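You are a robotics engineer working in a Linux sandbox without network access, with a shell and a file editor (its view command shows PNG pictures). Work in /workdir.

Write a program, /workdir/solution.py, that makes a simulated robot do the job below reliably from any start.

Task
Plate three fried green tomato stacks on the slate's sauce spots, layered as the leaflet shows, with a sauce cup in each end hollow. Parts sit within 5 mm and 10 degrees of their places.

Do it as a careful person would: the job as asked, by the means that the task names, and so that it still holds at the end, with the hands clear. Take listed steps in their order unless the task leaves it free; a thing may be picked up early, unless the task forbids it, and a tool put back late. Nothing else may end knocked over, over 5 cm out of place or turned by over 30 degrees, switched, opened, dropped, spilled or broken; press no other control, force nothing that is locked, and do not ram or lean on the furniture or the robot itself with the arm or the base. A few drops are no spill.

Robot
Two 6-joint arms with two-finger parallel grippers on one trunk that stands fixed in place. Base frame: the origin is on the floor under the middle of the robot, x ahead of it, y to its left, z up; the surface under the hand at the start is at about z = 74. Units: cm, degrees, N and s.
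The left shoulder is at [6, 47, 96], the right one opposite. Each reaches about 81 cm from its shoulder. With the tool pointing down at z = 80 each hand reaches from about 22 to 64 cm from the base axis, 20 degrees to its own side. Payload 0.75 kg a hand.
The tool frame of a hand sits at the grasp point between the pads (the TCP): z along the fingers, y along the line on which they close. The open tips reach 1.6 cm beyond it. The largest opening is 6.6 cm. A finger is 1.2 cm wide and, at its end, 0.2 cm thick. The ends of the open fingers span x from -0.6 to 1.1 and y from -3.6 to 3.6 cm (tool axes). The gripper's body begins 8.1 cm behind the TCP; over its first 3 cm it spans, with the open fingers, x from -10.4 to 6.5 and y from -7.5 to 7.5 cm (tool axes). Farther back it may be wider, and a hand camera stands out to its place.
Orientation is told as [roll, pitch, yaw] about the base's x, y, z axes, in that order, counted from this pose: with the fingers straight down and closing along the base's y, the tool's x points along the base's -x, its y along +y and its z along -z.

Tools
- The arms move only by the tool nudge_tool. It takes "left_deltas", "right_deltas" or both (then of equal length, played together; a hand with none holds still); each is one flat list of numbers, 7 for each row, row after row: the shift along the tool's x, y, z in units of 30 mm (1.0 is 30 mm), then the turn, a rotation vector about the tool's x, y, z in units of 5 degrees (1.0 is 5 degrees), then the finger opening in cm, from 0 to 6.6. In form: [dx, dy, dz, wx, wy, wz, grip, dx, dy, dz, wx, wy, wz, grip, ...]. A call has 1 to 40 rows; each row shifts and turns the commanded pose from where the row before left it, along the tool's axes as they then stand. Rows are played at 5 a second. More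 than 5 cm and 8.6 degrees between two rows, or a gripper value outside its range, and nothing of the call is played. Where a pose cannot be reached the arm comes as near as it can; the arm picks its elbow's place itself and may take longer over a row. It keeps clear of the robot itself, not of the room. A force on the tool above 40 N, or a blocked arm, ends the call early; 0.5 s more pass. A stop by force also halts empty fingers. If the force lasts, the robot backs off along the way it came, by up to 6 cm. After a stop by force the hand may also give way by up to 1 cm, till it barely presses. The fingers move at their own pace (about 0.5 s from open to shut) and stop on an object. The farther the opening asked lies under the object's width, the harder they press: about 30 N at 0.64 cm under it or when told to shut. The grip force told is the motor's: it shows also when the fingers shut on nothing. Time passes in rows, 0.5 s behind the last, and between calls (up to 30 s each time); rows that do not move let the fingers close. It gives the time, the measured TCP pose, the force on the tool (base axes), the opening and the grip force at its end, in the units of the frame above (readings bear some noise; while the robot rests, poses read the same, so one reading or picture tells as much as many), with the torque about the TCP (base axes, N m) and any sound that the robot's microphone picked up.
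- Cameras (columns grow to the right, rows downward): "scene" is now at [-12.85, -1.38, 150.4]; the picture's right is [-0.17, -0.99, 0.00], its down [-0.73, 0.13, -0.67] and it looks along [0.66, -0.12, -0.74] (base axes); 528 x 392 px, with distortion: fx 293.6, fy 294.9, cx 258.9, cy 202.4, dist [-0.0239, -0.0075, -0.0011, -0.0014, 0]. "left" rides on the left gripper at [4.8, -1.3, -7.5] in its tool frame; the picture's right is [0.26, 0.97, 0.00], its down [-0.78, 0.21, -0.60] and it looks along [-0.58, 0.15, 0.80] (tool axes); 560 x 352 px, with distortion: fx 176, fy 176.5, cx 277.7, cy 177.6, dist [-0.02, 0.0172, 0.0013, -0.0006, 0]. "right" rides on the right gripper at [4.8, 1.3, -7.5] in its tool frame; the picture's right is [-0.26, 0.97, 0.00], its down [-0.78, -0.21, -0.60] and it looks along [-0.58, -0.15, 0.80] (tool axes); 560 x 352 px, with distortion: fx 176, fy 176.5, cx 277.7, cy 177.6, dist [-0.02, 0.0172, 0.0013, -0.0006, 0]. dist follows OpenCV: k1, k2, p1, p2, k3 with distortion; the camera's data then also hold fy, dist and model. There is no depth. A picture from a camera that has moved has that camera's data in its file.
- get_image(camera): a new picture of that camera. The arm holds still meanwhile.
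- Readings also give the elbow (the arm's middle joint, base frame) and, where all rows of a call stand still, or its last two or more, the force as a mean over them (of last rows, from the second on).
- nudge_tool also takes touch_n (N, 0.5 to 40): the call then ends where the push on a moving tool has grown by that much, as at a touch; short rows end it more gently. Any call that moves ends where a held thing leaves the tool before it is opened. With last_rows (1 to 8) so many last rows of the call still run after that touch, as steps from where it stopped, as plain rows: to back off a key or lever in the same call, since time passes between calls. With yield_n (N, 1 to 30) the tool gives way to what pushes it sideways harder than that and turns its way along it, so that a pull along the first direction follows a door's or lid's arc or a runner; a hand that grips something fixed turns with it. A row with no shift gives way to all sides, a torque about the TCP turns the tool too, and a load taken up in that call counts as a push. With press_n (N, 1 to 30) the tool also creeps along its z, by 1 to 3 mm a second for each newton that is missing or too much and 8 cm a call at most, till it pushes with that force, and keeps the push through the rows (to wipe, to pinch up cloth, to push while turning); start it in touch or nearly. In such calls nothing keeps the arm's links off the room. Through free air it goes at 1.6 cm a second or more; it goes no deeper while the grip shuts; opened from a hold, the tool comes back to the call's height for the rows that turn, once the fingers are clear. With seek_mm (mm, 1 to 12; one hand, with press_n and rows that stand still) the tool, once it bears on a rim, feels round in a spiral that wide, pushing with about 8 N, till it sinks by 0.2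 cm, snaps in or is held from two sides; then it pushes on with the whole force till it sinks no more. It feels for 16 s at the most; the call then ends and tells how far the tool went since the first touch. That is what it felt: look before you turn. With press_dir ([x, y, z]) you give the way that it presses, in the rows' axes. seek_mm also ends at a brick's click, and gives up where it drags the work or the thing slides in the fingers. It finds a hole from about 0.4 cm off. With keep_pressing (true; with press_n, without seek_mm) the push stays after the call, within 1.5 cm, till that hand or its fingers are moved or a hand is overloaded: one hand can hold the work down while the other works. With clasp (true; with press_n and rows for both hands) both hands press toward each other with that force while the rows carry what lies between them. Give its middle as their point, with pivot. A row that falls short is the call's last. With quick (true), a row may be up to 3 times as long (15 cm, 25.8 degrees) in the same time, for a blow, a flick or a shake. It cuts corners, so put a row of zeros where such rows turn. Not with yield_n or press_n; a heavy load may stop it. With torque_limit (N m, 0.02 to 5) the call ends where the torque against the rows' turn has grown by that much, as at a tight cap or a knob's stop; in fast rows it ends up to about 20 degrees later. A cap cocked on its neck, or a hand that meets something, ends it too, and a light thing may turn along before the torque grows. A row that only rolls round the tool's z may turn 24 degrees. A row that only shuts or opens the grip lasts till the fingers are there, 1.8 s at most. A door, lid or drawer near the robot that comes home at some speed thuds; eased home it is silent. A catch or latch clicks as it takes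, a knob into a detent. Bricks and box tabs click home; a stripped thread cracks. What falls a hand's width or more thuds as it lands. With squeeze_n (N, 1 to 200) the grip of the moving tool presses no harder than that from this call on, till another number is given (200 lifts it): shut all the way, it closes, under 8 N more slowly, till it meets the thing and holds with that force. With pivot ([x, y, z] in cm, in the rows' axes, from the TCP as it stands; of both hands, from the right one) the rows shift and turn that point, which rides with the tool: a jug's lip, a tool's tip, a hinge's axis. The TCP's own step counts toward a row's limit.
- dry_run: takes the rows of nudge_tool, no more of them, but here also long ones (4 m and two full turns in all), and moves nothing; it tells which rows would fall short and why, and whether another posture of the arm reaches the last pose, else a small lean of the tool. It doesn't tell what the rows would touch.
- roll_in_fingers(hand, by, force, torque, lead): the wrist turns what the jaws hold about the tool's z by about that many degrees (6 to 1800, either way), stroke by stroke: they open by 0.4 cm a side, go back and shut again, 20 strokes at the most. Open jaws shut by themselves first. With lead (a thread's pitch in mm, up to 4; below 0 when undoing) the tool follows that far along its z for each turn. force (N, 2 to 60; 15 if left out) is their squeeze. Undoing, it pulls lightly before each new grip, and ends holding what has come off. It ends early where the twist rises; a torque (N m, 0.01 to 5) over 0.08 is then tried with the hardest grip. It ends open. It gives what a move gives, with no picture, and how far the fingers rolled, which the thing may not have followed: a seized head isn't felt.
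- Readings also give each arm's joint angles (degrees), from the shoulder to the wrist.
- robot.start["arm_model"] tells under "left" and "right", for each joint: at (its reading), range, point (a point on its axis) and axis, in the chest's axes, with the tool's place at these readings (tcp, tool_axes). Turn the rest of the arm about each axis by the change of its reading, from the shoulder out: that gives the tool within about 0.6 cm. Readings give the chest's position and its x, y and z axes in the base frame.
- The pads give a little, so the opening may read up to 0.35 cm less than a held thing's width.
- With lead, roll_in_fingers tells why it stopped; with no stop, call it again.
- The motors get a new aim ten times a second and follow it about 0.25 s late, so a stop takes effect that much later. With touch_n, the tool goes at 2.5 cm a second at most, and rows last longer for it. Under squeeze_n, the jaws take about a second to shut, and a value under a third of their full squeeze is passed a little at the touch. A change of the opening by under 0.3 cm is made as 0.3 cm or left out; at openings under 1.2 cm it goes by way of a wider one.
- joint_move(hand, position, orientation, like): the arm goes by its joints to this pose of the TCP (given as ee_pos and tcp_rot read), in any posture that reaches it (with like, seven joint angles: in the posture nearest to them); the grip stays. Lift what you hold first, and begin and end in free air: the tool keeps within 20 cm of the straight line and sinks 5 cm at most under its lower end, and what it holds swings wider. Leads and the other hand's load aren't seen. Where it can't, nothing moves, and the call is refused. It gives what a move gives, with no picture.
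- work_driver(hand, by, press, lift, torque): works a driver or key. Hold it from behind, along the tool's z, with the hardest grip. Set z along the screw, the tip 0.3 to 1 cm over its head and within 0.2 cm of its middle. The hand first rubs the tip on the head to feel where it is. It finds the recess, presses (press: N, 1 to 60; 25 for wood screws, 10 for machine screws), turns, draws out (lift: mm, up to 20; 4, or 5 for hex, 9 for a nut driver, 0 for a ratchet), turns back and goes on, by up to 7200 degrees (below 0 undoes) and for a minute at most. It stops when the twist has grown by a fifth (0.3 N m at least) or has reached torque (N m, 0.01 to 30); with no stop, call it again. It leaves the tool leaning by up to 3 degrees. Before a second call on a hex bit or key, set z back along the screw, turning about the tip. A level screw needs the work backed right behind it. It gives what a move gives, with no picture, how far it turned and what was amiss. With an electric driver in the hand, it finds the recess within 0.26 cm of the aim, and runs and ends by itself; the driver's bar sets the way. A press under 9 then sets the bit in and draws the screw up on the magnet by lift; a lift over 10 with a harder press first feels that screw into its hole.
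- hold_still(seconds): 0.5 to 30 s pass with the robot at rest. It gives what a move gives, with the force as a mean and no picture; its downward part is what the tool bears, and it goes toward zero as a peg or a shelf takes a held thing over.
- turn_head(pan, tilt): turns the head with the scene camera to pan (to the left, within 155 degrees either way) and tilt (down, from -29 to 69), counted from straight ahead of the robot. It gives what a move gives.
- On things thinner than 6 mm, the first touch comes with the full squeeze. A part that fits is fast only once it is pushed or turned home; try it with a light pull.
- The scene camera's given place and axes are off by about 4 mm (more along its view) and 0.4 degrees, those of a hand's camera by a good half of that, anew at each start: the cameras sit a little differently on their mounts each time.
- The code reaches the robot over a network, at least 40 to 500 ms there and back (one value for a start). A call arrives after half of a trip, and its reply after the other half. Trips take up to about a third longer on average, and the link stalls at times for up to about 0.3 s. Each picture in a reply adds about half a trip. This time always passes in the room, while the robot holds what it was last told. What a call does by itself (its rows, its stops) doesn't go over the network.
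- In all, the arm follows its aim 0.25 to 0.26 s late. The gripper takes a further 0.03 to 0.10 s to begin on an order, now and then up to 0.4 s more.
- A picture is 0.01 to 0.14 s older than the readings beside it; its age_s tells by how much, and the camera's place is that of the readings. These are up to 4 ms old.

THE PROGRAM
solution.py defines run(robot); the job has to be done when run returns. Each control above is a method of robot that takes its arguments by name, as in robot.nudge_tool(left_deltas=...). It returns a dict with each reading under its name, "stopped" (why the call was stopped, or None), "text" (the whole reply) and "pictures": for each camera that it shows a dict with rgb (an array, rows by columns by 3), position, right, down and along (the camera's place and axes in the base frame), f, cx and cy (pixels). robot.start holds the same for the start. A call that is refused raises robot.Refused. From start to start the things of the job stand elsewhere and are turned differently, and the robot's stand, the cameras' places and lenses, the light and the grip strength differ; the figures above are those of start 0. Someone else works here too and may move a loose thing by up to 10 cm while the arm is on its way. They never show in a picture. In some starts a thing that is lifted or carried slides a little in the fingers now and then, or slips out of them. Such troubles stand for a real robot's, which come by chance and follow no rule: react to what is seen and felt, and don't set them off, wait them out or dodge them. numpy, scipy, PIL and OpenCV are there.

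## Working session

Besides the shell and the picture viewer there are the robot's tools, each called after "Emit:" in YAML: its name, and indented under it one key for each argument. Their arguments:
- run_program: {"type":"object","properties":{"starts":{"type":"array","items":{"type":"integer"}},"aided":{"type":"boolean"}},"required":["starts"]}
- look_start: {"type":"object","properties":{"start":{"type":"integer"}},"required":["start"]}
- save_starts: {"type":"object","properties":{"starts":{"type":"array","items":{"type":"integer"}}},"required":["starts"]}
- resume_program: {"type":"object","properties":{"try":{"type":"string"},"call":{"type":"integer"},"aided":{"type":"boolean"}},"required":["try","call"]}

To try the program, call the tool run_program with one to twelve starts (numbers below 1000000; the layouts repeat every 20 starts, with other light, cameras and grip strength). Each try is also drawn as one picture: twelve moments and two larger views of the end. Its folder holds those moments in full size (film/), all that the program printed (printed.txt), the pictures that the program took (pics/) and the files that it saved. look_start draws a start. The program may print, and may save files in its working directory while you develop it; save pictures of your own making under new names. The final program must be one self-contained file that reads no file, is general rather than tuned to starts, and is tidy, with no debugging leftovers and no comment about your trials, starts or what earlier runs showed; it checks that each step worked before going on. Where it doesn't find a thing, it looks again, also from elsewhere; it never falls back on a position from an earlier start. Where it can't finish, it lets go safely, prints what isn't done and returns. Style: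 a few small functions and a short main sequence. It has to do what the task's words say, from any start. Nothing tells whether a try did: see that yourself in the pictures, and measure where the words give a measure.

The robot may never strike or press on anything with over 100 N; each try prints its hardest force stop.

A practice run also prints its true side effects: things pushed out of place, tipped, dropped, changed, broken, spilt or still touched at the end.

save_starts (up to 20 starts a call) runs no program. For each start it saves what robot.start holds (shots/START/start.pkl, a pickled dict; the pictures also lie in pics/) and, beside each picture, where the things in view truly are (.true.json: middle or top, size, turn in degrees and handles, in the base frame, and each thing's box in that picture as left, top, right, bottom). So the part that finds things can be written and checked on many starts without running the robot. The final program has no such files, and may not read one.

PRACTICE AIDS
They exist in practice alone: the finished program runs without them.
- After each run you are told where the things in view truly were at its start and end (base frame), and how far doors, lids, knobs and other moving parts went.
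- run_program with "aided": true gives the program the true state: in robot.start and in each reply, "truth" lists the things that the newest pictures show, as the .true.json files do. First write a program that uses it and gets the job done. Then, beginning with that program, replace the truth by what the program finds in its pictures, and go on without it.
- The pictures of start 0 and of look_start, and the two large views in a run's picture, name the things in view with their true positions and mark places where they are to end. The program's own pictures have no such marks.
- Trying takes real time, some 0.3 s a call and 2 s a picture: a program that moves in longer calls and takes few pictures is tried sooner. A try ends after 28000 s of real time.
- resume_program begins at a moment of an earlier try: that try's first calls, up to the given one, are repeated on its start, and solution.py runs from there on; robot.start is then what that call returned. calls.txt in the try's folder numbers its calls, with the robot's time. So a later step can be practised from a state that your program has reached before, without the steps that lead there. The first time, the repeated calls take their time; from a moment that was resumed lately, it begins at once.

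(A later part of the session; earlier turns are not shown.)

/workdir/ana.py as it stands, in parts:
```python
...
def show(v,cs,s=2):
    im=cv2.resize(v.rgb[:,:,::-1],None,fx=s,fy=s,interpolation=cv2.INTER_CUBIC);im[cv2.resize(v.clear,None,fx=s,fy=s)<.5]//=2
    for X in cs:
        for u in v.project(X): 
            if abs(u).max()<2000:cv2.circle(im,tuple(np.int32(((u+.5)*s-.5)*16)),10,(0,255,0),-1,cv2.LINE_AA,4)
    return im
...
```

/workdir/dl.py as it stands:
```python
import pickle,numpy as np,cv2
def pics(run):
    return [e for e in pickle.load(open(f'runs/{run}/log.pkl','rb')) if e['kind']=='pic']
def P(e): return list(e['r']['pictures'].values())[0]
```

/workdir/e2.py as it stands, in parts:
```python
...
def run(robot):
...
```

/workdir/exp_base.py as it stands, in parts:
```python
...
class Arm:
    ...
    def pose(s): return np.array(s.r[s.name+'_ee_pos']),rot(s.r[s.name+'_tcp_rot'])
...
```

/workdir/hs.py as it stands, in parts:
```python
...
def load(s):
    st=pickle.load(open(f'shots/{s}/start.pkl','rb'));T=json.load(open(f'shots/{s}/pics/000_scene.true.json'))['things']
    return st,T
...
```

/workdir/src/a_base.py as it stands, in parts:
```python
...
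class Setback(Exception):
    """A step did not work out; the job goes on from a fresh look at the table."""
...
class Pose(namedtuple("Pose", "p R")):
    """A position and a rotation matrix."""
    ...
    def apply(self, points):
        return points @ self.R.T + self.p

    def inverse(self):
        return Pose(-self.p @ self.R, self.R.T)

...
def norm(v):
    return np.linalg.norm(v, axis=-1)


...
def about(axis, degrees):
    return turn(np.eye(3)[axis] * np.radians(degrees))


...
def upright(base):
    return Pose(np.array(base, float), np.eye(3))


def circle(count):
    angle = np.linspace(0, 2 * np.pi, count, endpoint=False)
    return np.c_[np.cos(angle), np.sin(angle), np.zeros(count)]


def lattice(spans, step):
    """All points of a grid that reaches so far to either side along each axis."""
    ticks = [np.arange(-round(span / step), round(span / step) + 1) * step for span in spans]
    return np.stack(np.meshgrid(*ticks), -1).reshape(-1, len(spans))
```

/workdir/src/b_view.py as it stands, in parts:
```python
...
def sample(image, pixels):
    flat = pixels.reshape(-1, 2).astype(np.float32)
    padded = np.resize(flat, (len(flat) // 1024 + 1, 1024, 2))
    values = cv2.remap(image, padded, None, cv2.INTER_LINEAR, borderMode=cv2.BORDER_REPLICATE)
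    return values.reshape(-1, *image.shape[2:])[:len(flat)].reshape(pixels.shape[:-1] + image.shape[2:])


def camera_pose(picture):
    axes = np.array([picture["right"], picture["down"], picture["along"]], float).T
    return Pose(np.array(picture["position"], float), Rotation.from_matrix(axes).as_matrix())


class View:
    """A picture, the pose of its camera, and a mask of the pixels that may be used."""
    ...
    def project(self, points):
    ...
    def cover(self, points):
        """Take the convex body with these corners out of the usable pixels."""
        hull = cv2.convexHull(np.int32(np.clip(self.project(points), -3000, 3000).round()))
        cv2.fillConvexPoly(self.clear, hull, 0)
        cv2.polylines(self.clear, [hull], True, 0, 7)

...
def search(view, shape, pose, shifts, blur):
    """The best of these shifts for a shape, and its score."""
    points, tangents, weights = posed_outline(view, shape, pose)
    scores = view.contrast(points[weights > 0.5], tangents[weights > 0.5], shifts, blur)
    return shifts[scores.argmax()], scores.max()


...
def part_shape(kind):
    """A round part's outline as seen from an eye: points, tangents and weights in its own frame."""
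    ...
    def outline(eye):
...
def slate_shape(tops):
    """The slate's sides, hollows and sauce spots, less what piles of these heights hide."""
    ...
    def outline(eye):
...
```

View /workdir/v/z.png

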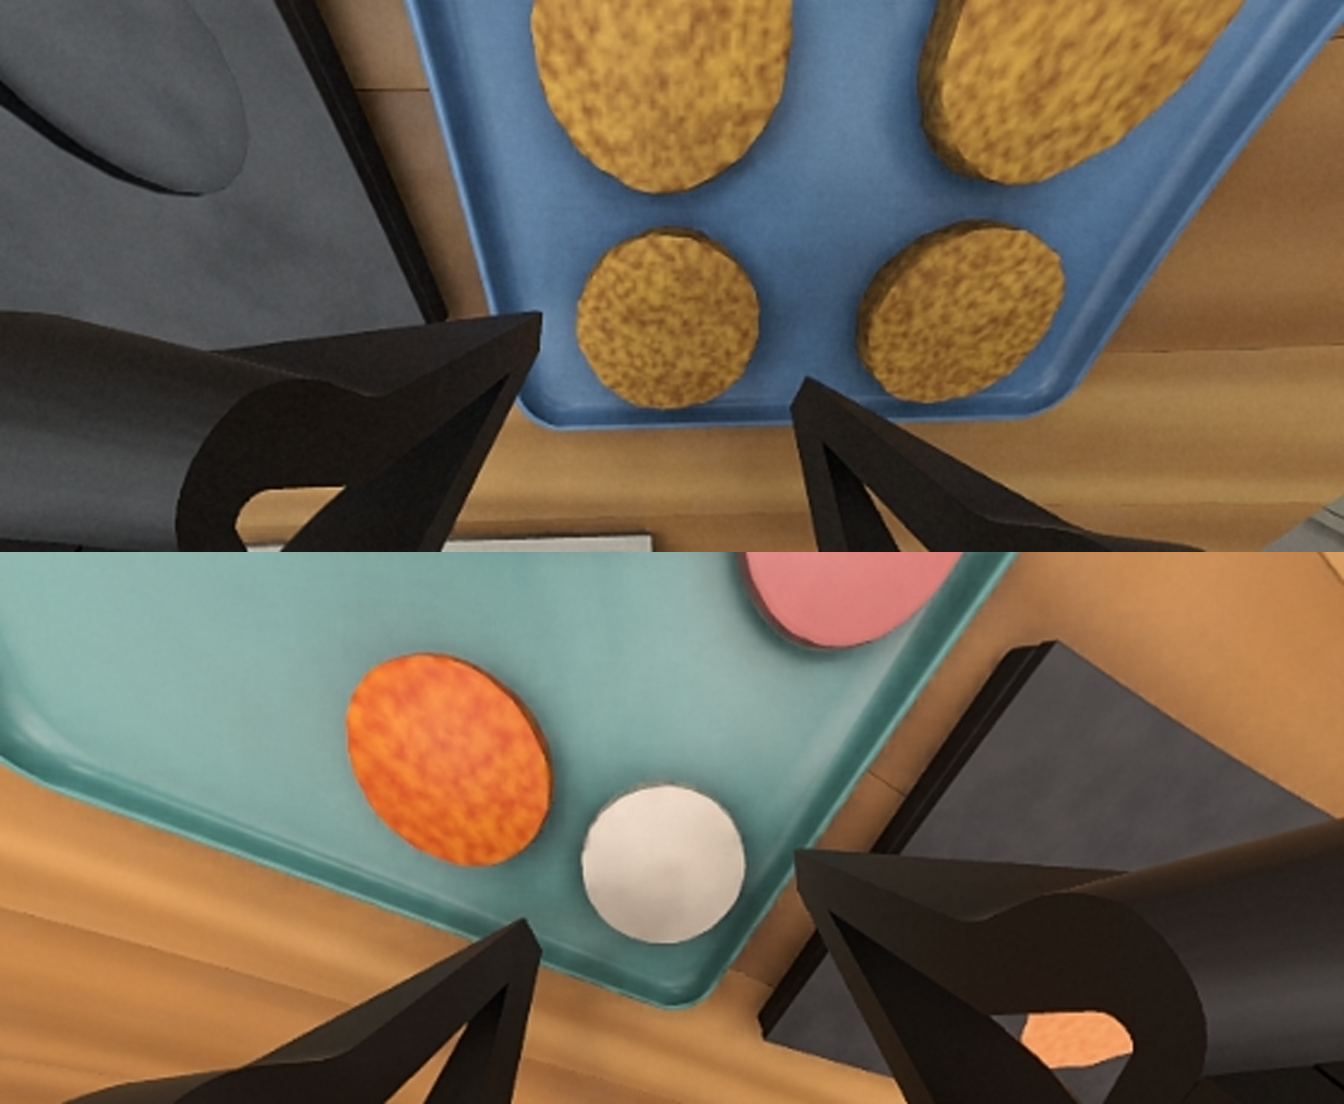

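```bash
cd /workdir/src && cat > c_table.py <<'E'
# ---------------------------------------------------------------- the map of the table

CELL = 0.4
GRID = np.stack(np.meshgrid(np.arange(20, 76, CELL), np.arange(-78, 76, CELL), [0.0], indexing="ij"), -1)[:, :, 0]
Part = namedtuple("Part", "kind pose")


def cell_of(point):
    index = np.round((point[..., :2] - GRID[0, 0, :2]) / CELL).astype(int)
    return tuple(np.moveaxis(np.clip(index, 0, np.array(GRID.shape[:2]) - 1), -1, 0))


def from_above(view, image, z):
    return sample(image, view.project(GRID + z * UP))


def tint(rgb):
    red, green, blue = np.moveaxis(np.log(rgb + 1), -1, 0)
    return np.stack([red - green, blue - green, green], -1)


def wood_colour(rgb):
    """The colour of the table's wood, which most of these pixels show."""
    rgb = rgb[(rgb[..., 0] > rgb[..., 1]) & (rgb[..., 1] > 1.1 * rgb[..., 2])]
    wood = np.median(rgb, 0)
    for _ in range(3):
        wood = np.median(rgb[norm((tint(rgb) - tint(wood)) * [1, 1, 0.4]) < 0.15], 0)
    return wood


def colour_shares(rgb, wood):
    """For each colour of TINTS, a picture of how likely each pixel is to show it."""
    seen, odds = tint(rgb), {}
    for name, (red, blue, level) in TINTS.items():
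        expected = tint(np.minimum(wood * np.exp(level + np.array([red, 0, blue])), 250))
        width = np.array([0.07, 0.09, 0.22]) * (2.2 if name == "red" else 1)
        odds[name] = (1 + (((seen - expected) / width) ** 2).sum(-1) / 8) ** -5.5
    total = sum(odds.values()) + 1e-4
    return {name: np.float32(odd / total) for name, odd in odds.items()}


def blob_scores(share, gap, inner=0.0):
    """How much more of a colour lies within an outline than round it; gap is the distance beyond it."""
    inside, around = gap < -inner, (gap > 0.4) & (gap < 1.4)
    return cv2.filter2D(share, -1, np.float32(inside / inside.sum() - around / around.sum()))


def kernel_points(reach):
    ticks = np.arange(-round(reach / CELL), round(reach / CELL) + 1) * CELL
    return np.stack(np.meshgrid(ticks, ticks, [0.0], indexing="ij"), -1)[:, :, 0]


def slate_gap(points):
    """How far points in the slate's frame lie beyond its outline."""
    return (abs(points[..., :2]) - SLATE_HALF).max(-1)


def big_patches(mask, area):
    labels, count = ndimage.label(mask)
    return [labels == k for k in range(1, count + 1) if (labels == k).sum() * CELL ** 2 > area]


class Table:
    """What lies where: the slate and its piles, the loose parts, and the height of all the rest."""

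    def __init__(self, robot):
        self.robot = robot
        self.slate = None
        self.piles = [[] for _ in PLACES]
        self.loose = []
        self.last_seen = {}

    def tops(self):
        return PLACES[:, 2] + [sum(kind.height for kind in pile) for pile in self.piles]

    def seat(self, place):
        """Where the next part's base belongs at a place of the slate."""
        return upright(self.slate.apply(np.r_[PLACES[place, :2], self.tops()[place]]))

    def missing(self):
        return [(place, kind) for layer, step in enumerate(RECIPE) for place, kind in step.items()
                if len(self.piles[place]) < sum(place in earlier for earlier in RECIPE[:layer + 1])]

    def look(self):
        picture = self.robot.get_image(camera="scene")["pictures"]["scene"]
        view = View(picture, camera_pose(picture))
        shares = colour_shares(view.rgb, wood_colour(from_above(view, view.rgb, TABLE)[15:100, 50:-50]))
        self.find_slate(view, shares)
        self.map_floors(view, shares)
        self.find_parts(view, shares)
        self.map_surroundings(view, shares)

    def find_slate(self, view, shares):
        dark, points = from_above(view, shares["slate"], TABLE + 1), kernel_points(25)
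        scores = np.array([blob_scores(dark, slate_gap(points @ about(2, yaw)), 0.3) for yaw in range(0, 180, 4)])
        step, row, column = np.unravel_index(scores.argmax(), scores.shape)
        slate = Pose(GRID[row, column] + TABLE * UP, about(2, 4 * step))
        herbs = [sample(shares["herb"], view.project(slate.apply(HERBS * [end, end, 1] + lattice((4, 1, 0), 0.5)))).mean()
                 for end in (1, -1)]
        slate = slate @ Pose(np.zeros(3), about(2, 180 * np.argmax(herbs)))
        slate, support = fit(view, slate_shape(self.tops()), slate, slate.p, (1, 1, 1e-3, 1e-3, 1e-3, 3), (5, 4, 3, 2, 2))
        if scores.max() < 0.3 or support < 0.4:
            raise Setback("the slate is not in sight")
        if self.slate is None or norm(slate.apply(PLACES) - self.slate.apply(PLACES)).max() > 0.6:
            self.slate = slate

    def map_floors(self, view, shares):
        """The height of the table, the trays and the slate."""
        self.floor = np.full(GRID.shape[:2], TABLE)
        self.rims = np.zeros(GRID.shape[:2], bool)
        for colour in ("blue", "teal"):
            mask = ndimage.binary_opening(from_above(view, shares[colour], TABLE + 1) > 0.5)
            for patch in big_patches(ndimage.binary_closing(mask, iterations=2), 120):
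                tray = cv2.fillConvexPoly(np.zeros(mask.shape, np.uint8), cv2.convexHull(cv2.findNonZero(np.uint8(patch))), 1) > 0
                self.floor[tray] = TABLE + TRAY_FLOOR
                self.rims |= tray & ~ndimage.binary_erosion(tray, iterations=2)
        self.floor[slate_gap(self.slate.inverse().apply(GRID)) < 0] = TABLE + SLATE_TOP

    def find_parts(self, view, shares):
        """Find the parts that are still to be placed, each kind by its colour and size."""
        for place, top in zip(PLACES, self.tops()):
            if top > place[2]:
                view.cover(self.slate.apply(place + np.vstack([2.2 * circle(16) + z * UP for z in (0, top - place[2])])))
        wanted, self.loose = [kind for _, kind in self.missing()], []
        for kind in sorted(set(wanted), key=lambda kind: (kind.colour == "white", -kind.radius)):
            z = TABLE + TRAY_FLOOR + kind.height * (0.6 if kind is CHERRY else 0.9)
            gap = norm(kernel_points(kind.radius + 1.6)) - kind.radius
            scores = blob_scores(from_above(view, shares[kind.colour] * view.clear, z), gap, 0.2)
            near = self.last_seen.get(kind) or (self.last_seen.get(PINK_CUP) if kind is WHITE_CUP else None)
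            remote = np.min([norm((GRID - p)[..., :2]) for p in near], 0) if near else 0
            for _ in range(wanted.count(kind)):
                for other in self.loose:
                    scores[norm((GRID - other.pose.p)[..., :2]) < 0.75 * (kind.radius + other.kind.radius)] = 0
                cell = np.unravel_index(np.argmax(scores - 0.02 * np.clip(remote - 8, 0, 20) - (scores < 0.3)), scores.shape)
                if scores[cell] >= 0.3:
                    sight = GRID[cell] + z * UP - view.camera.p
                    base = GRID[cell] + self.floor[cell] * UP + (self.floor[cell] - TABLE - TRAY_FLOOR) * sight * [1, 1, 0] / sight[2]
                    shift = search(view, part_shape(kind), upright(base), lattice((0.6, 0.6, 0), 0.1), 0.8)[0]
                    self.loose.append(Part(kind, upright(base + shift)))
            self.last_seen[kind] = [part.pose.p for part in self.loose if part.kind is kind] or near

    def map_surroundings(self, view, shares):
        """Mark the bare wood, and give heights to the rims and to what else stands about."""
        wood = from_above(view, shares["wood"] + shares["spot"] + shares["fried"] + shares["pink"], TABLE) > 0.5
        self.bare = ndimage.binary_closing(wood, iterations=2) & (self.floor == TABLE)
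        other = ndimage.binary_opening(~self.bare & ~ndimage.binary_dilation(self.floor > TABLE, iterations=3), iterations=4)
        self.relief = np.where(self.rims, TABLE + TRAY_RIM, self.floor)
        behind = (GRID[..., 0] > self.slate.p[0] + 8) & (abs(GRID[..., 1] - self.slate.p[1]) < 15)
        for patch in big_patches(other, 30):
            leaning = 3 * CELL * np.cumsum(patch, 0) * (patch & behind).any()
            self.relief[patch] = TABLE + np.maximum(leaning, 1.5)[patch]

    def heights(self, without=None):
        """The height of everything on the table but one loose part."""
        heights = self.relief.copy()
        columns = [(part.pose.p, part.kind.radius, part.kind.height) for part in self.loose if part is not without]
        columns += [(self.seat(place).p, 2.8, 0) for place, pile in enumerate(self.piles) if pile]
        for base, radius, height in columns:
            under = norm((GRID - base)[..., :2]) < radius
            heights[under] = np.maximum(heights[under], base[2] + height)
        return heights


E
cd /workdir && cat > lib.py <<'E'
import glob as _g
exec(''.join(open(f).read() for f in sorted(_g.glob('/workdir/src/[a-y]_*.py'))))
import pickle,json,time,sys
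np.set_printoptions(precision=2,suppress=True,linewidth=200)
class Fake:
    def __init__(s,pic): s.pic=pic
    def get_image(s,camera): return {'pictures':{'scene':s.pic}}
def drawmap(t,pic,s=1):
    v=View(pic,camera_pose(pic));im=np.uint8(from_above(v,v.rgb,75.3)[:,:,::-1]).copy()
    h=cv2.applyColorMap(np.uint8(np.clip((t.heights()-74)*50,0,255)),cv2.COLORMAP_JET);h[t.bare&(t.heights()==74)]=255
    for p in t.loose:
        c=cell_of(p.pose.p);cv2.circle(im,(int(c[1]),int(c[0])),int(p.kind.radius/CELL)+2,(0,0,0),1)
    return cv2.resize(np.hstack([im[::-1,::-1],h[::-1,::-1]]),None,fx=s,fy=s)
E
cat > t2.py <<'E'
from lib import *
from dl import pics,P
ims=[]
data=[(r,P(pics(r)[0]),pics(r)[0]['r']['truth']) for r in ['006_start0','006_start9','006_start11','006_start8']]
data+=[(s,pickle.load(open(f'shots/{s}/start.pkl','rb'))['pictures']['scene'],json.load(open(f'shots/{s}/pics/000_scene.true.json'))['things']) for s in range(40)]
for s,pic,T in data:
    t=Table(Fake(pic));t0=time.time()
    try:t.look()
    except Setback as e:print(s,e);continue
    dt=time.time()-t0;sl=[x for x in T if 'slate' in x['name']][0];off=t.slate.p[:2]-sl['centre'][:2];bad=[];err=[]
    for p in t.loose:
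        if p.kind in CUPS:continue
        d=min([norm(p.pose.p[:2]-off-x['centre'][:2]) for x in T if p.kind.name.split()[0] in x['name']]);err.append(d)
        if d>1:bad.append((p.kind.name,p.pose.p.round(0)))
    yaw=np.degrees(np.arctan2(t.slate.R[1,0],t.slate.R[0,0]))
    c=[p.pose.p for p in t.loose if p.kind in CUPS]
    print(s,len(t.loose),off,round(yaw-sl['yaw'],1),'err',round(np.median(err),2),round(max(err),2),bad,'cups',round(norm(c[0]-c[1]),1) if len(c)==2 else None,round(dt,1))
    if s in('006_start0','006_start9','006_start11','006_start8',7,15,18,6,10,14,2,12):ims.append(drawmap(t,pic))
cv2.imwrite('v/z.png',np.vstack([np.hstack(ims[k:k+2]) for k in range(0,len(ims)-1,2)]))
E
python3 t2.py
```

```text
006_start0 17 [ 1.17 -0.61] 0.1 err 0.31 0.78 [] cups 9.0 0.9
006_start9 17 [0.26 0.15] -0.3 err 0.26 0.49 [] cups 9.0 0.8
006_start11 15 [1.66 0.11] -0.2 err 0.27 65.41 [('pimento cheese', array([52., 31., 74.]))] cups 9.1 0.7
006_start8 17 [0.52 0.82] 0.3 err 0.37 0.69 [] cups 9.1 0.7
0 17 [ 1.02 -0.77] 0.1 err 0.29 0.84 [] cups 9.0 0.7
1 17 [-0.55  0.25] -0.2 err 0.16 0.41 [] cups 9.1 0.7
2 17 [ 0.1  -0.05] -0.8 err 0.27 0.5 [] cups 9.0 0.7
3 17 [0.42 0.1 ] 0.0 err 0.15 0.4 [] cups 9.1 0.7
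4 16 [-0.29  0.57] -0.4 err 0.42 0.57 [] cups 8.9 0.7
5 17 [0.75 0.34] 0.9 err 0.39 0.66 [] cups 9.0 0.7
6 17 [ 0.03 -0.08] -0.6 err 0.26 0.67 [] cups 9.2 0.7
7 17 [0.12 0.86] -0.4 err 0.36 0.96 [] cups 9.2 0.7
8 17 [0.49 0.82] 0.2 err 0.43 0.61 [] cups 9.2 0.7
9 17 [0.24 0.14] -0.3 err 0.25 0.64 [] cups 9.0 0.7
10 the slate is not in sight
11 16 [1.49 0.27] -0.3 err 0.15 0.49 [] cups 9.1 0.7
12 17 [-0.5  -0.07] -0.0 err 0.21 0.52 [] cups 8.9 0.7
13 the slate is not in sight
14 17 [1.35 0.36] -0.1 err 0.5 0.85 [] cups 9.2 0.7
15 17 [-0.46 -0.6 ] -0.4 err 0.33 0.6 [] cups 8.8 0.7
16 17 [ 0.63 -0.61] 0.2 err 0.32 0.86 [] cups 9.1 0.7
17 17 [-0.05  0.18] -0.5 err 0.33 10.8 [('mozzarella', array([ 63., -19.,  74.]))] cups 9.2 0.7
18 17 [ 0.07 -0.27] -0.2 err 0.34 0.65 [] cups 9.1 0.7
19 16 [ 0.45 -0.29] 1.0 err 0.47 0.73 [] cups 8.9 0.7
20 17 [-0.23  0.48] -0.5 err 0.31 0.65 [] cups 9.1 0.7
21 17 [ 0.11 -0.05] -0.3 err 0.19 0.33 [] cups 9.0 0.7
22 16 [1.31 0.3 ] -0.6 err 0.5 1.02 [('fried tomato', array([52., 55., 74.]))] cups 9.1 0.7
23 17 [-0.15  0.13] -0.1 err 0.2 0.35 [] cups 9.0 0.7
24 17 [0.88 0.55] -0.1 err 0.46 9.71 [('mozzarella', array([ 64., -17.,  74.]))] cups 9.1 0.7
25 17 [-0.19  0.61] 0.3 err 0.15 0.38 [] cups 9.1 0.7
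26 17 [-0.44  0.66] -0.5 err 0.16 0.36 [] cups 9.0 0.7
27 17 [0.33 0.63] -0.3 err 0.32 0.76 [] cups 9.1 0.7
28 17 [0.84 0.44] -0.2 err 0.47 0.81 [] cups 9.2 0.7
29 17 [-0.4   0.34] -0.5 err 0.46 0.79 [] cups 9.3 0.7
30 16 [0.98 0.49] 0.4 err 0.44 0.85 [] cups 9.0 0.7
31 17 [ 0.52 -0.21] -0.3 err 0.16 0.53 [] cups 9.0 0.7
32 17 [-0.6  -0.68] -0.4 err 0.21 0.3 [] cups 9.0 0.7
33 17 [0.24 0.36] 0.3 err 0.59 1.31 [('cherry tomato half', array([ 53., -42.,  74.]))] cups 9.2 0.7
34 17 [ 0.35 -0.29] -0.2 err 0.54 1.02 [('cherry tomato half', array([ 51., -60.,  74.]))] cups 9.1 0.8
35 16 [ 0.54 -0.78] -0.8 err 0.34 0.54 [] cups 9.0 0.7
36 16 [0.47 0.43] 0.8 err 0.57 0.8 [] cups 9.1 0.8
37 17 [0.43 0.23] -0.1 err 0.43 10.74 [('mozzarella', array([ 62., -18.,  74.]))] cups 9.1 0.7
38 17 [0.01 0.6 ] -0.1 err 0.15 0.51 [] cups 9.0 0.7
39 16 [ 1.81 -0.1 ] 0.1 err 0.37 0.74 [] cups 9.1 0.7
```

View /workdir/v/z.png

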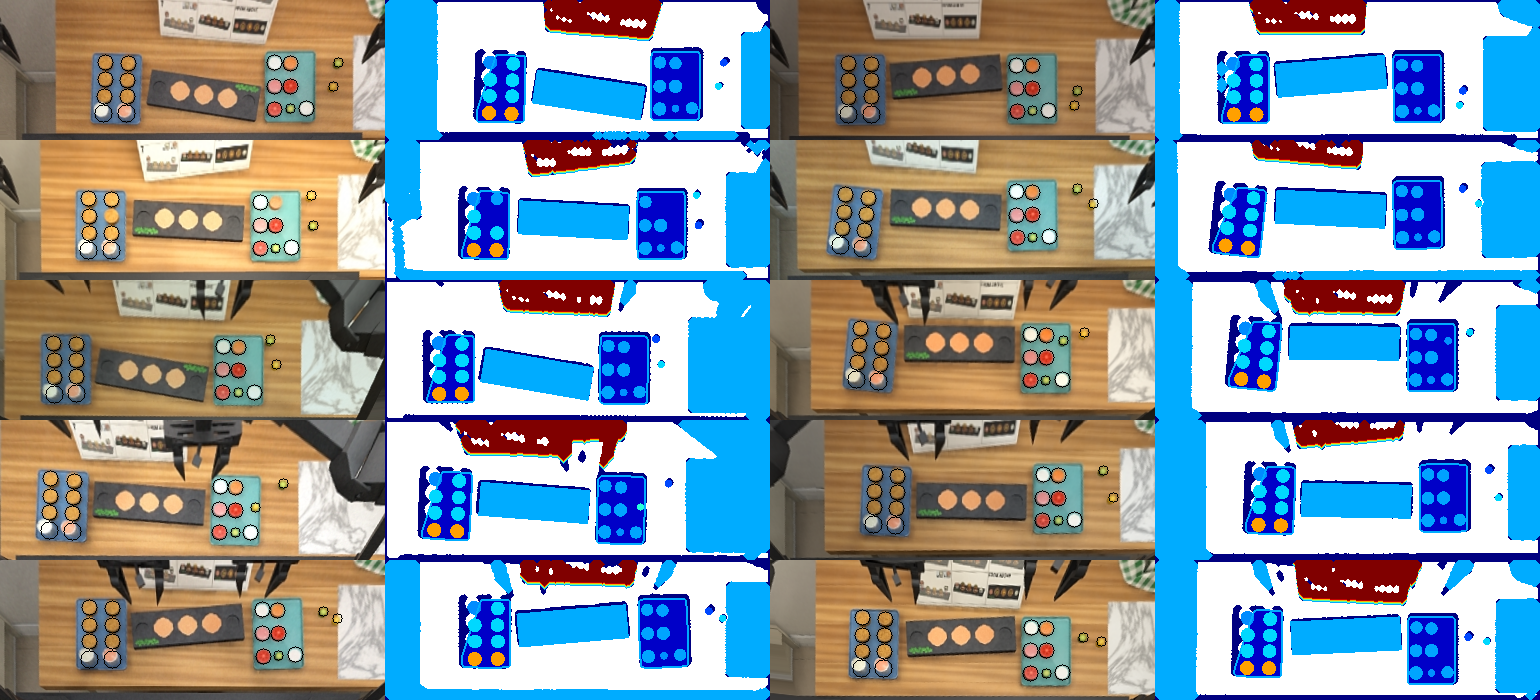

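```bash
cd /workdir && python3 - <<'E'
s=open('src/c_table.py').read()
s=s.replace('''    """For each colour of TINTS, a picture of how likely each pixel is to show it."""''','''    """For each colour of TINTS, how well each pixel matches it, compared with its best match."""''')
s=s.replace('''    total = sum(odds.values()) + 1e-4
    return {name: np.float32(odd / total) for name, odd in odds.items()}''','''    best = np.max(list(odds.values()), 0) + 1e-4
    return {name: np.float32(odd / best) for name, odd in odds.items()}''')
s=s.replace('''        self.find_parts(view, shares)
        self.map_surroundings(view, shares)
''','''        self.map_surroundings(view, shares)
        self.find_parts(view, shares)
''')
a=s.index('    def map_floors');b=s.index('    def heights')
s=s[:a]+'''    def map_floors(self, view, shares):
        """The height of the table, the trays and the slate, without and with the trays' rims."""
        self.floor, rims = np.full(GRID.shape[:2], TABLE), np.zeros(GRID.shape[:2], bool)
        for colour in ("blue", "teal"):
            mask = from_above(view, shares[colour], TABLE + 1) > 0.7
            core = ndimage.binary_closing(ndimage.binary_opening(mask), iterations=8)
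            for patch in big_patches(core, 150):
                cells = np.argwhere(mask & ndimage.binary_dilation(patch, iterations=10))[:, ::-1]
                corners = cv2.boxPoints(cv2.minAreaRect(np.float32(cells)))
                tray = cv2.fillConvexPoly(np.zeros(mask.shape, np.uint8), np.int32(corners.round()), 1) > 0
                self.floor[tray] = TABLE + TRAY_FLOOR
                rims |= tray & ~ndimage.binary_erosion(tray, iterations=2)
                for kind in {kind for _, kind in self.missing() if (kind in (FRIED, *CUPS)) == (colour == "blue")}:
                    self.last_seen.setdefault(kind, GRID[tray][::20])
        self.floor[slate_gap(self.slate.inverse().apply(GRID)) < 0] = TABLE + SLATE_TOP
        self.relief = np.where(rims, TABLE + TRAY_RIM, self.floor)

    def map_surroundings(self, view, shares):
        """Mark the bare wood; give heights to what else stands about, such as the leaning leaflet."""
        wood = from_above(view, shares["wood"] + shares["spot"] + shares["fried"] + shares["pink"], TABLE) > 0.7
        self.bare = ndimage.binary_closing(wood) & (self.floor == TABLE)
        other = ~self.bare & ~ndimage.binary_dilation(self.floor > TABLE, iterations=3)
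        behind = (GRID[..., 0] > self.slate.p[0] + 14) & (abs(GRID[..., 1] - self.slate.p[1]) < 15)
        for patch in big_patches(ndimage.binary_opening(other, iterations=4), 60):
            if (patch & behind).any():
                depth = CELL * np.cumsum(np.cumsum(patch, 0) > 0, 0)
                patch = (depth > 0) & ndimage.binary_fill_holes(ndimage.binary_dilation(patch, np.ones((9, 1))))
                self.relief[patch] = TABLE + 3 * depth[patch]
            else:
                self.relief[patch] = TABLE + 1.5
            self.bare &= ~patch

    def find_parts(self, view, shares):
        """Find the parts still to be placed by colour and size, rather near where they last were."""
        for place, top in zip(PLACES, self.tops()):
            if top > place[2]:
                view.cover(self.slate.apply(place + np.vstack([2.2 * circle(16) + z * UP for z in (0, top - place[2])])))
        wanted, self.loose = [kind for _, kind in self.missing()], []
        for kind in sorted(set(wanted), key=lambda kind: (-kind.radius, kind.name)):
            z = TABLE + TRAY_FLOOR + kind.height * (0.6 if kind is CHERRY else 0.9)
            gap = norm(kernel_points(kind.radius + 1.6)) - kind.radius
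            scores = blob_scores(from_above(view, shares[kind.colour] * view.clear, z), gap, 0.2) * (self.relief < TABLE + 2)
            remote = np.min([norm((GRID - p)[..., :2]) for p in self.last_seen.get(kind, [self.slate.p])], 0)
            for _ in range(wanted.count(kind)):
                for other in self.loose:
                    scores[norm((GRID - other.pose.p)[..., :2]) < 0.75 * (kind.radius + other.kind.radius)] = 0
                cell = np.unravel_index(np.argmax(scores - 0.015 * remote - 9 * (scores < 0.25)), scores.shape)
                if scores[cell] >= 0.25:
                    sight = GRID[cell] + z * UP - view.camera.p
                    base = GRID[cell] + self.floor[cell] * UP + (self.floor[cell] - TABLE - TRAY_FLOOR) * sight * [1, 1, 0] / sight[2]
                    shift = search(view, part_shape(kind), upright(base), lattice((0.6, 0.6, 0), 0.1), 0.8)[0]
                    self.loose.append(Part(kind, upright(base + shift)))
                    DBG.append((kind.name,scores[cell]))
            found = [part.pose.p for part in self.loose if part.kind is kind]
            if len(found) == wanted.count(kind):
                self.last_seen[kind] = found

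'''+s[b:]
s=s.replace('''        if scores.max() < 0.3 or support < 0.4:''','''        DBG.append(('slate',scores.max()));DBG.append(('slatesup',support))
        if scores.max() < 0.3 or support < 0.4:''')
open('src/c_table.py','w').write(s)
E
echo "DBG=[]" >> lib.py
cat >> t2.py <<'E'
from collections import defaultdict
D=defaultdict(list)
for k,v in DBG:D[k].append(v)
for k,v in D.items():print(k,np.sort(v)[:5],np.median(v).round(2))
for i,s in ((0,0),(1,9),(2,11),(3,8)):
    for pic in (data[i][1],data[4+s][1]):
        v=View(pic,camera_pose(pic));print(s,wood_colour(from_above(v,v.rgb,TABLE)[15:100,50:-50]),end=' ')
    print()
E
python3 t2.py | awk '!/ 17 .*\[\] cups/'
```

```text
006_start11 16 [1.66 0.11] -0.2 err 0.26 13.6 [('pimento cheese', array([ 54., -48.,  74.]))] cups 9.1 3.6
3 the slate is not in sight
10 the slate is not in sight
11 16 [1.49 0.27] -0.3 err 0.16 13.25 [('pimento cheese', array([ 53., -47.,  74.]))] cups 9.1 3.6
13 the slate is not in sight
22 16 [1.31 0.3 ] -0.6 err 0.5 15.82 [('pimento cheese', array([ 44., -34.,  74.]))] cups 9.1 3.6
23 the slate is not in sight
24 17 [0.88 0.55] -0.1 err 0.46 9.71 [('mozzarella', array([ 64., -17.,  74.]))] cups 9.1 3.5
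30 17 [0.98 0.49] 0.4 err 0.45 74.54 [('pimento cheese', array([77., 44., 74.]))] cups 9.0 3.6
33 the slate is not in sight
34 17 [ 0.35 -0.29] -0.2 err 0.54 1.02 [('cherry tomato half', array([ 51., -60.,  74.]))] cups 9.1 3.7
35 17 [ 0.54 -0.78] -0.8 err 0.34 22.61 [('pimento cheese', array([ 70., -44.,  74.]))] cups 9.0 3.6
36 17 [0.47 0.43] 0.8 err 0.57 18.44 [('pimento cheese', array([ 65., -38.,  74.]))] cups 9.1 3.7
37 17 [0.43 0.23] -0.1 err 0.43 10.74 [('mozzarella', array([ 62., -18.,  74.]))] cups 9.1 3.7
39 17 [ 1.81 -0.1 ] 0.1 err 0.37 1.23 [('fried tomato', array([56., 31., 74.]))] cups 9.1 3.7
slate [0.56 0.58 0.59 0.59 0.59] 0.63
slatesup [0.13 0.15 0.19 0.23 0.32] 0.96
pink sauce cup [0.78 0.8  0.81 0.81 0.81] 0.89
white sauce cup [0.88 0.89 0.91 0.91 0.92] 0.96
fried tomato [0.38 0.51 0.54 0.55 0.63] 0.76
red tomato [0.86 0.9  0.9  0.92 0.94] 0.98
ham [0.9  0.92 0.92 0.92 0.93] 0.96
mozzarella [0.71 0.77 0.77 0.78 0.79] 0.9
pimento cheese [0.26 0.31 0.35 0.36 0.37] 0.77
pickle [0.71 0.78 0.79 0.81 0.81] 0.91
cherry tomato half [0.82 0.83 0.83 0.84 0.84] 0.9
0 [186.82 134.87  82.89] 0 [187.66 134.99  82.99] 
9 [158.5  116.39  72.16] 9 [155.62 114.4   71.06] 
11 [241.02 181.25 108.42] 11 [245.1  184.72 111.09] 
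8 [189.96 154.75 101.79] 8 [186.82 152.   100.  ] 
```

View /workdir/v/z.png

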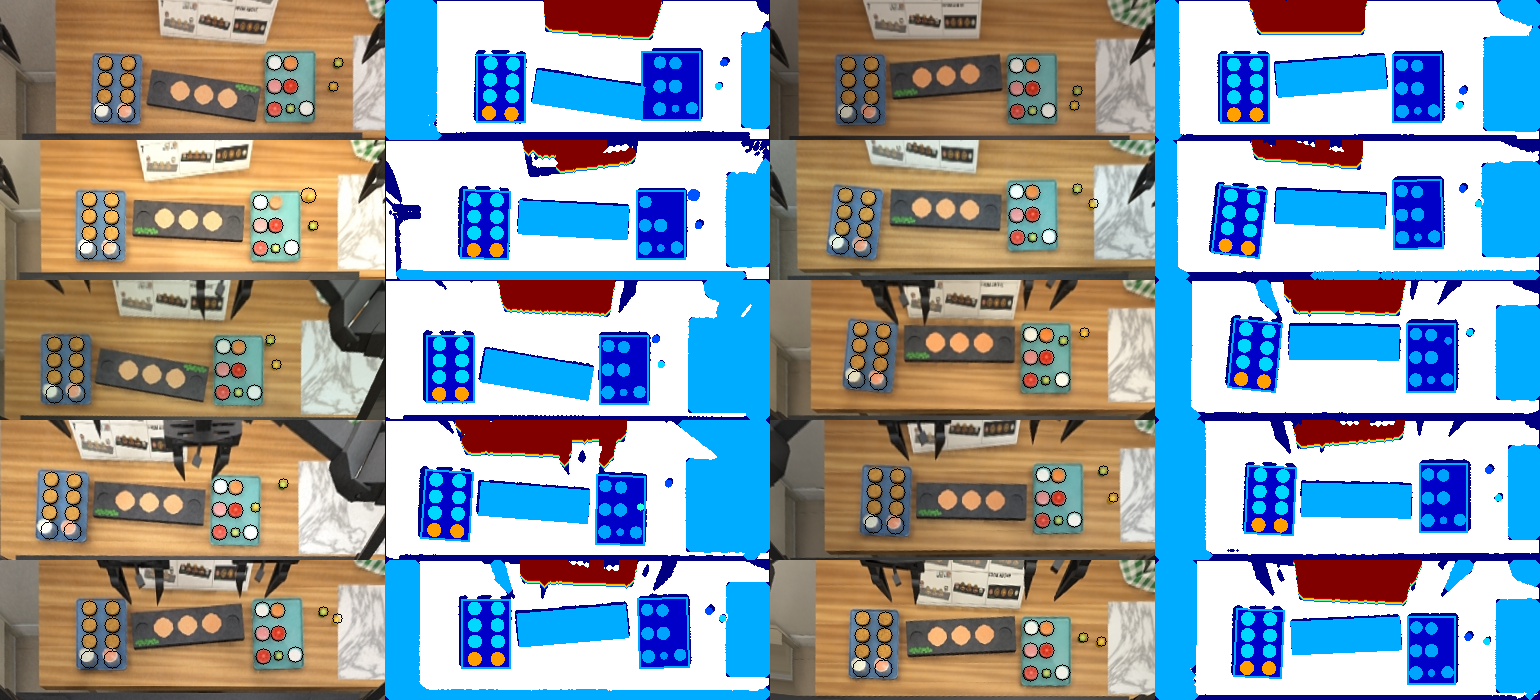

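```bash
cd /workdir && cat > t3.py <<'E'
from lib import *
for s in (11,22,30,35,36,9,0):
    pic=pickle.load(open(f'shots/{s}/start.pkl','rb'))['pictures']['scene'];T=json.load(open(f'shots/{s}/pics/000_scene.true.json'))['things']
    v=View(pic,camera_pose(pic));wood=wood_colour(from_above(v,v.rgb,TABLE)[15:100,50:-50]);t=Table(Fake(pic));t.find_slate(v,colour_shares(v.rgb,wood))
    off=t.slate.p[:2]-[x for x in T if 'slate' in x['name']][0]['centre'][:2];o=[]
    for n,k in(('pimento','orange'),('fried','fried'),('yellow','yellow'),('ham','ham')):
        x=[x for x in T if n in x['name']][0];c=np.median(sample(v.rgb,v.project(np.r_[x['centre'][:2]+off,75.4]+lattice((.7,.7,0),.2))),0)
        r,b,l=TINTS[k];o+=[n,c.round(0),(wood*np.exp(l+np.array([r,0,b]))).round(0)]
    print(s,wood.round(0),*o)
for s in (3,10,13):
    pic=pickle.load(open(f'shots/{s}/start.pkl','rb'))['pictures']['scene']
    v=View(pic,camera_pose(pic));wood=wood_colour(from_above(v,v.rgb,TABLE)[15:100,50:-50]);sh=colour_shares(v.rgb,wood)
    dark, points = from_above(v, sh["slate"], TABLE + 1), kernel_points(25)
    scores = np.array([blob_scores(dark, slate_gap(points @ about(2, yaw)), 0.3) for yaw in range(0, 180, 4)])
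    st,r,c=np.unravel_index(scores.argmax(), scores.shape);print(s,st*4,GRID[r,c],scores.max())
E
python3 t3.py
```

```text
11 [245. 185. 111.] pimento [254. 199. 130.] [324. 192.  90.] fried [255. 190.  89.] [255. 187.  86.] yellow [255. 245. 127.] [293. 244.  90.] ham [255. 199. 184.] [302. 200. 187.]
22 [238. 174. 112.] pimento [254. 181. 108.] [315. 181.  91.] fried [234. 164.  81.] [248. 176.  87.] yellow [255. 232. 101.] [285. 230.  91.] ham [255. 179. 177.] [294. 189. 189.]
30 [202. 153.  96.] pimento [44. 33. 22.] [268. 159.  78.] fried [219. 159.  74.] [211. 154.  74.] yellow [238. 200.  82.] [242. 202.  78.] ham [239. 170. 161.] [250. 166. 162.]
35 [212. 168. 109.] pimento [244. 179. 112.] [280. 175.  88.] fried [226. 175.  86.] [220. 170.  84.] yellow [243. 215. 105.] [253. 222.  88.] ham [243. 182. 183.] [261. 182. 184.]
36 [227. 172. 106.] pimento [247. 176. 111.] [300. 179.  86.] fried [242. 180.  84.] [236. 174.  82.] yellow [252. 221.  96.] [271. 228.  86.] ham [244. 169. 160.] [280. 186. 179.]
9 [156. 114.  71.] pimento [211. 116.  53.] [206. 119.  58.] fried [153. 108.  50.] [162. 116.  55.] yellow [203. 161.  58.] [186. 151.  58.] ham [193. 120. 118.] [192. 124. 120.]
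0 [188. 135.  83.] pimento [238. 145.  78.] [248. 141.  67.] fried [192. 132.  60.] [195. 136.  64.] yellow [223. 176.  62.] [225. 179.  67.] ham [228. 147. 143.] [232. 146. 140.]
3 0 [49.6 75.6  0. ] 0.6861287
10 0 [ 75.6 -78.    0. ] 0.6576927
13 4 [51.6 75.6  0. ] 0.6524267
```

```bash
cd /workdir && python3 - <<'E'
s=open('src/c_table.py').read()
s=s.replace('''        expected = tint(np.minimum(wood * np.exp(level + np.array([red, 0, blue])), 250))
''','''        colour = wood * np.exp(level + np.array([red, 0, blue]))
        glare = max(colour.max() - 240, 0) / 380
        expected = tint(np.minimum(colour + glare * np.maximum(255 - colour, 0), 250))
''')
s=s.replace('''    return cv2.filter2D(share, -1, np.float32(inside / inside.sum() - around / around.sum()))''','''    kernel = np.float32(inside / inside.sum() - around / around.sum())
    return cv2.filter2D(share, -1, kernel, borderType=cv2.BORDER_REPLICATE)''')
s=s.replace('''        step, row, column = np.unravel_index(scores.argmax(), scores.shape)
''','''        herbs_near = ndimage.maximum_filter(cv2.blur(from_above(view, shares["herb"], TABLE + 2), (5, 5)), round(42 / CELL))
        step, row, column = np.unravel_index(np.argmax(scores + 0.3 * herbs_near), scores.shape)
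''')
s=s.replace('''            core = ndimage.binary_closing(ndimage.binary_opening(mask), iterations=8)
            for patch in big_patches(core, 150):
                cells = np.argwhere(mask & ndimage.binary_dilation(patch, iterations=10))[:, ::-1]
''','''            for patch in big_patches(ndimage.binary_closing(mask), 100):
                cells = np.argwhere(patch)[:, ::-1]
''')
s=s.replace('''        wood = from_above(view, shares["wood"] + shares["spot"] + shares["fried"] + shares["pink"], TABLE) > 0.7
''','''        wood = from_above(view, shares["wood"] + shares["fried"] + shares["pink"] + shares["spot"] - shares["white"], TABLE) > 0.6
''')
open('src/c_table.py','w').write(s)
E
python3 t2.py | awk '!/ 17 .*\[\] cups/' | head -24; python3 - <<'E'
from lib import *
import cProfile,pstats
pic=pickle.load(open(f'shots/0/start.pkl','rb'))['pictures']['scene'];t=Table(Fake(pic))
cProfile.run('t.look()','/tmp/p');pstats.Stats('/tmp/p').sort_stats('cumtime').print_stats(8)
E
```

```text
4 17 [-0.29  0.57] -0.4 err 0.45 25.25 [('pimento cheese', array([45.,  1., 76.]))] cups 8.9 3.6
10 17 [1.19 0.69] -0.4 err 0.28 13.11 [('mozzarella', array([ 70., -14.,  74.]))] cups 9.0 3.5
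13 17 [ 0.56 -0.14] 0.1 err 0.61 1.36 [('cherry tomato half', array([ 53., -43.,  74.]))] cups 9.2 3.8
24 17 [0.88 0.55] -0.1 err 0.46 9.71 [('mozzarella', array([ 64., -17.,  74.]))] cups 9.1 3.7
30 17 [0.98 0.49] 0.4 err 0.43 13.74 [('pimento cheese', array([ 61., -42.,  74.]))] cups 9.0 3.9
33 17 [0.24 0.36] 0.3 err 0.58 1.45 [('cherry tomato half', array([ 53., -42.,  74.]))] cups 9.2 3.7
34 17 [ 0.35 -0.29] -0.2 err 0.54 1.02 [('cherry tomato half', array([ 51., -60.,  74.]))] cups 9.1 3.7
36 17 [0.47 0.43] 0.8 err 0.57 1.03 [('cherry tomato half', array([ 47., -46.,  74.]))] cups 9.1 3.6
37 17 [0.43 0.23] -0.1 err 0.43 10.74 [('mozzarella', array([ 62., -18.,  74.]))] cups 9.1 4.1
39 17 [ 1.81 -0.1 ] 0.1 err 0.37 1.23 [('fried tomato', array([56., 31., 74.]))] cups 9.1 3.5
slate [0.51 0.55 0.56 0.58 0.59] 0.63
slatesup [0.92 0.93 0.93 0.94 0.94] 0.96
pink sauce cup [0.77 0.78 0.8  0.82 0.83] 0.89
white sauce cup [0.88 0.88 0.89 0.91 0.91] 0.96
fried tomato [0.38 0.55 0.63 0.63 0.63] 0.77
red tomato [0.9  0.92 0.93 0.94 0.95] 0.98
ham [0.92 0.92 0.94 0.94 0.94] 0.96
mozzarella [0.7  0.71 0.77 0.77 0.77] 0.9
pimento cheese [0.3  0.46 0.47 0.53 0.57] 0.84
pickle [0.61 0.62 0.64 0.71 0.75] 0.91
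cherry tomato half [0.66 0.76 0.81 0.82 0.84] 0.91
0 [186.82 134.87  82.89] 0 [187.66 134.99  82.99] 
9 [158.5  116.39  72.16] 9 [155.62 114.4   71.06] 
11 [241.02 181.25 108.42] 11 [245.1  184.72 111.09] 
Tue Dec 29 20:46:30 2026    /tmp/p

         35179 function calls (35171 primitive calls) in 3.528 seconds

   Ordered by: cumulative time
   List reduced from 284 to 8 due to restriction <8>

   ncalls  tottime  percall  cumtime  percall filename:lineno(function)
        1    0.000    0.000    3.528    3.528 {built-in method builtins.exec}
        1    0.002    0.002    3.528    3.528 <string>:1(<module>)
        1    0.000    0.000    3.526    3.526 <string>:396(look)
        1    0.458    0.458    3.083    3.083 <string>:452(find_parts)
     1795    0.005    0.000    2.323    0.001 <string>:83(norm)
     2202    1.650    0.001    1.650    0.001 {method 'reduce' of 'numpy.ufunc' objects}
```

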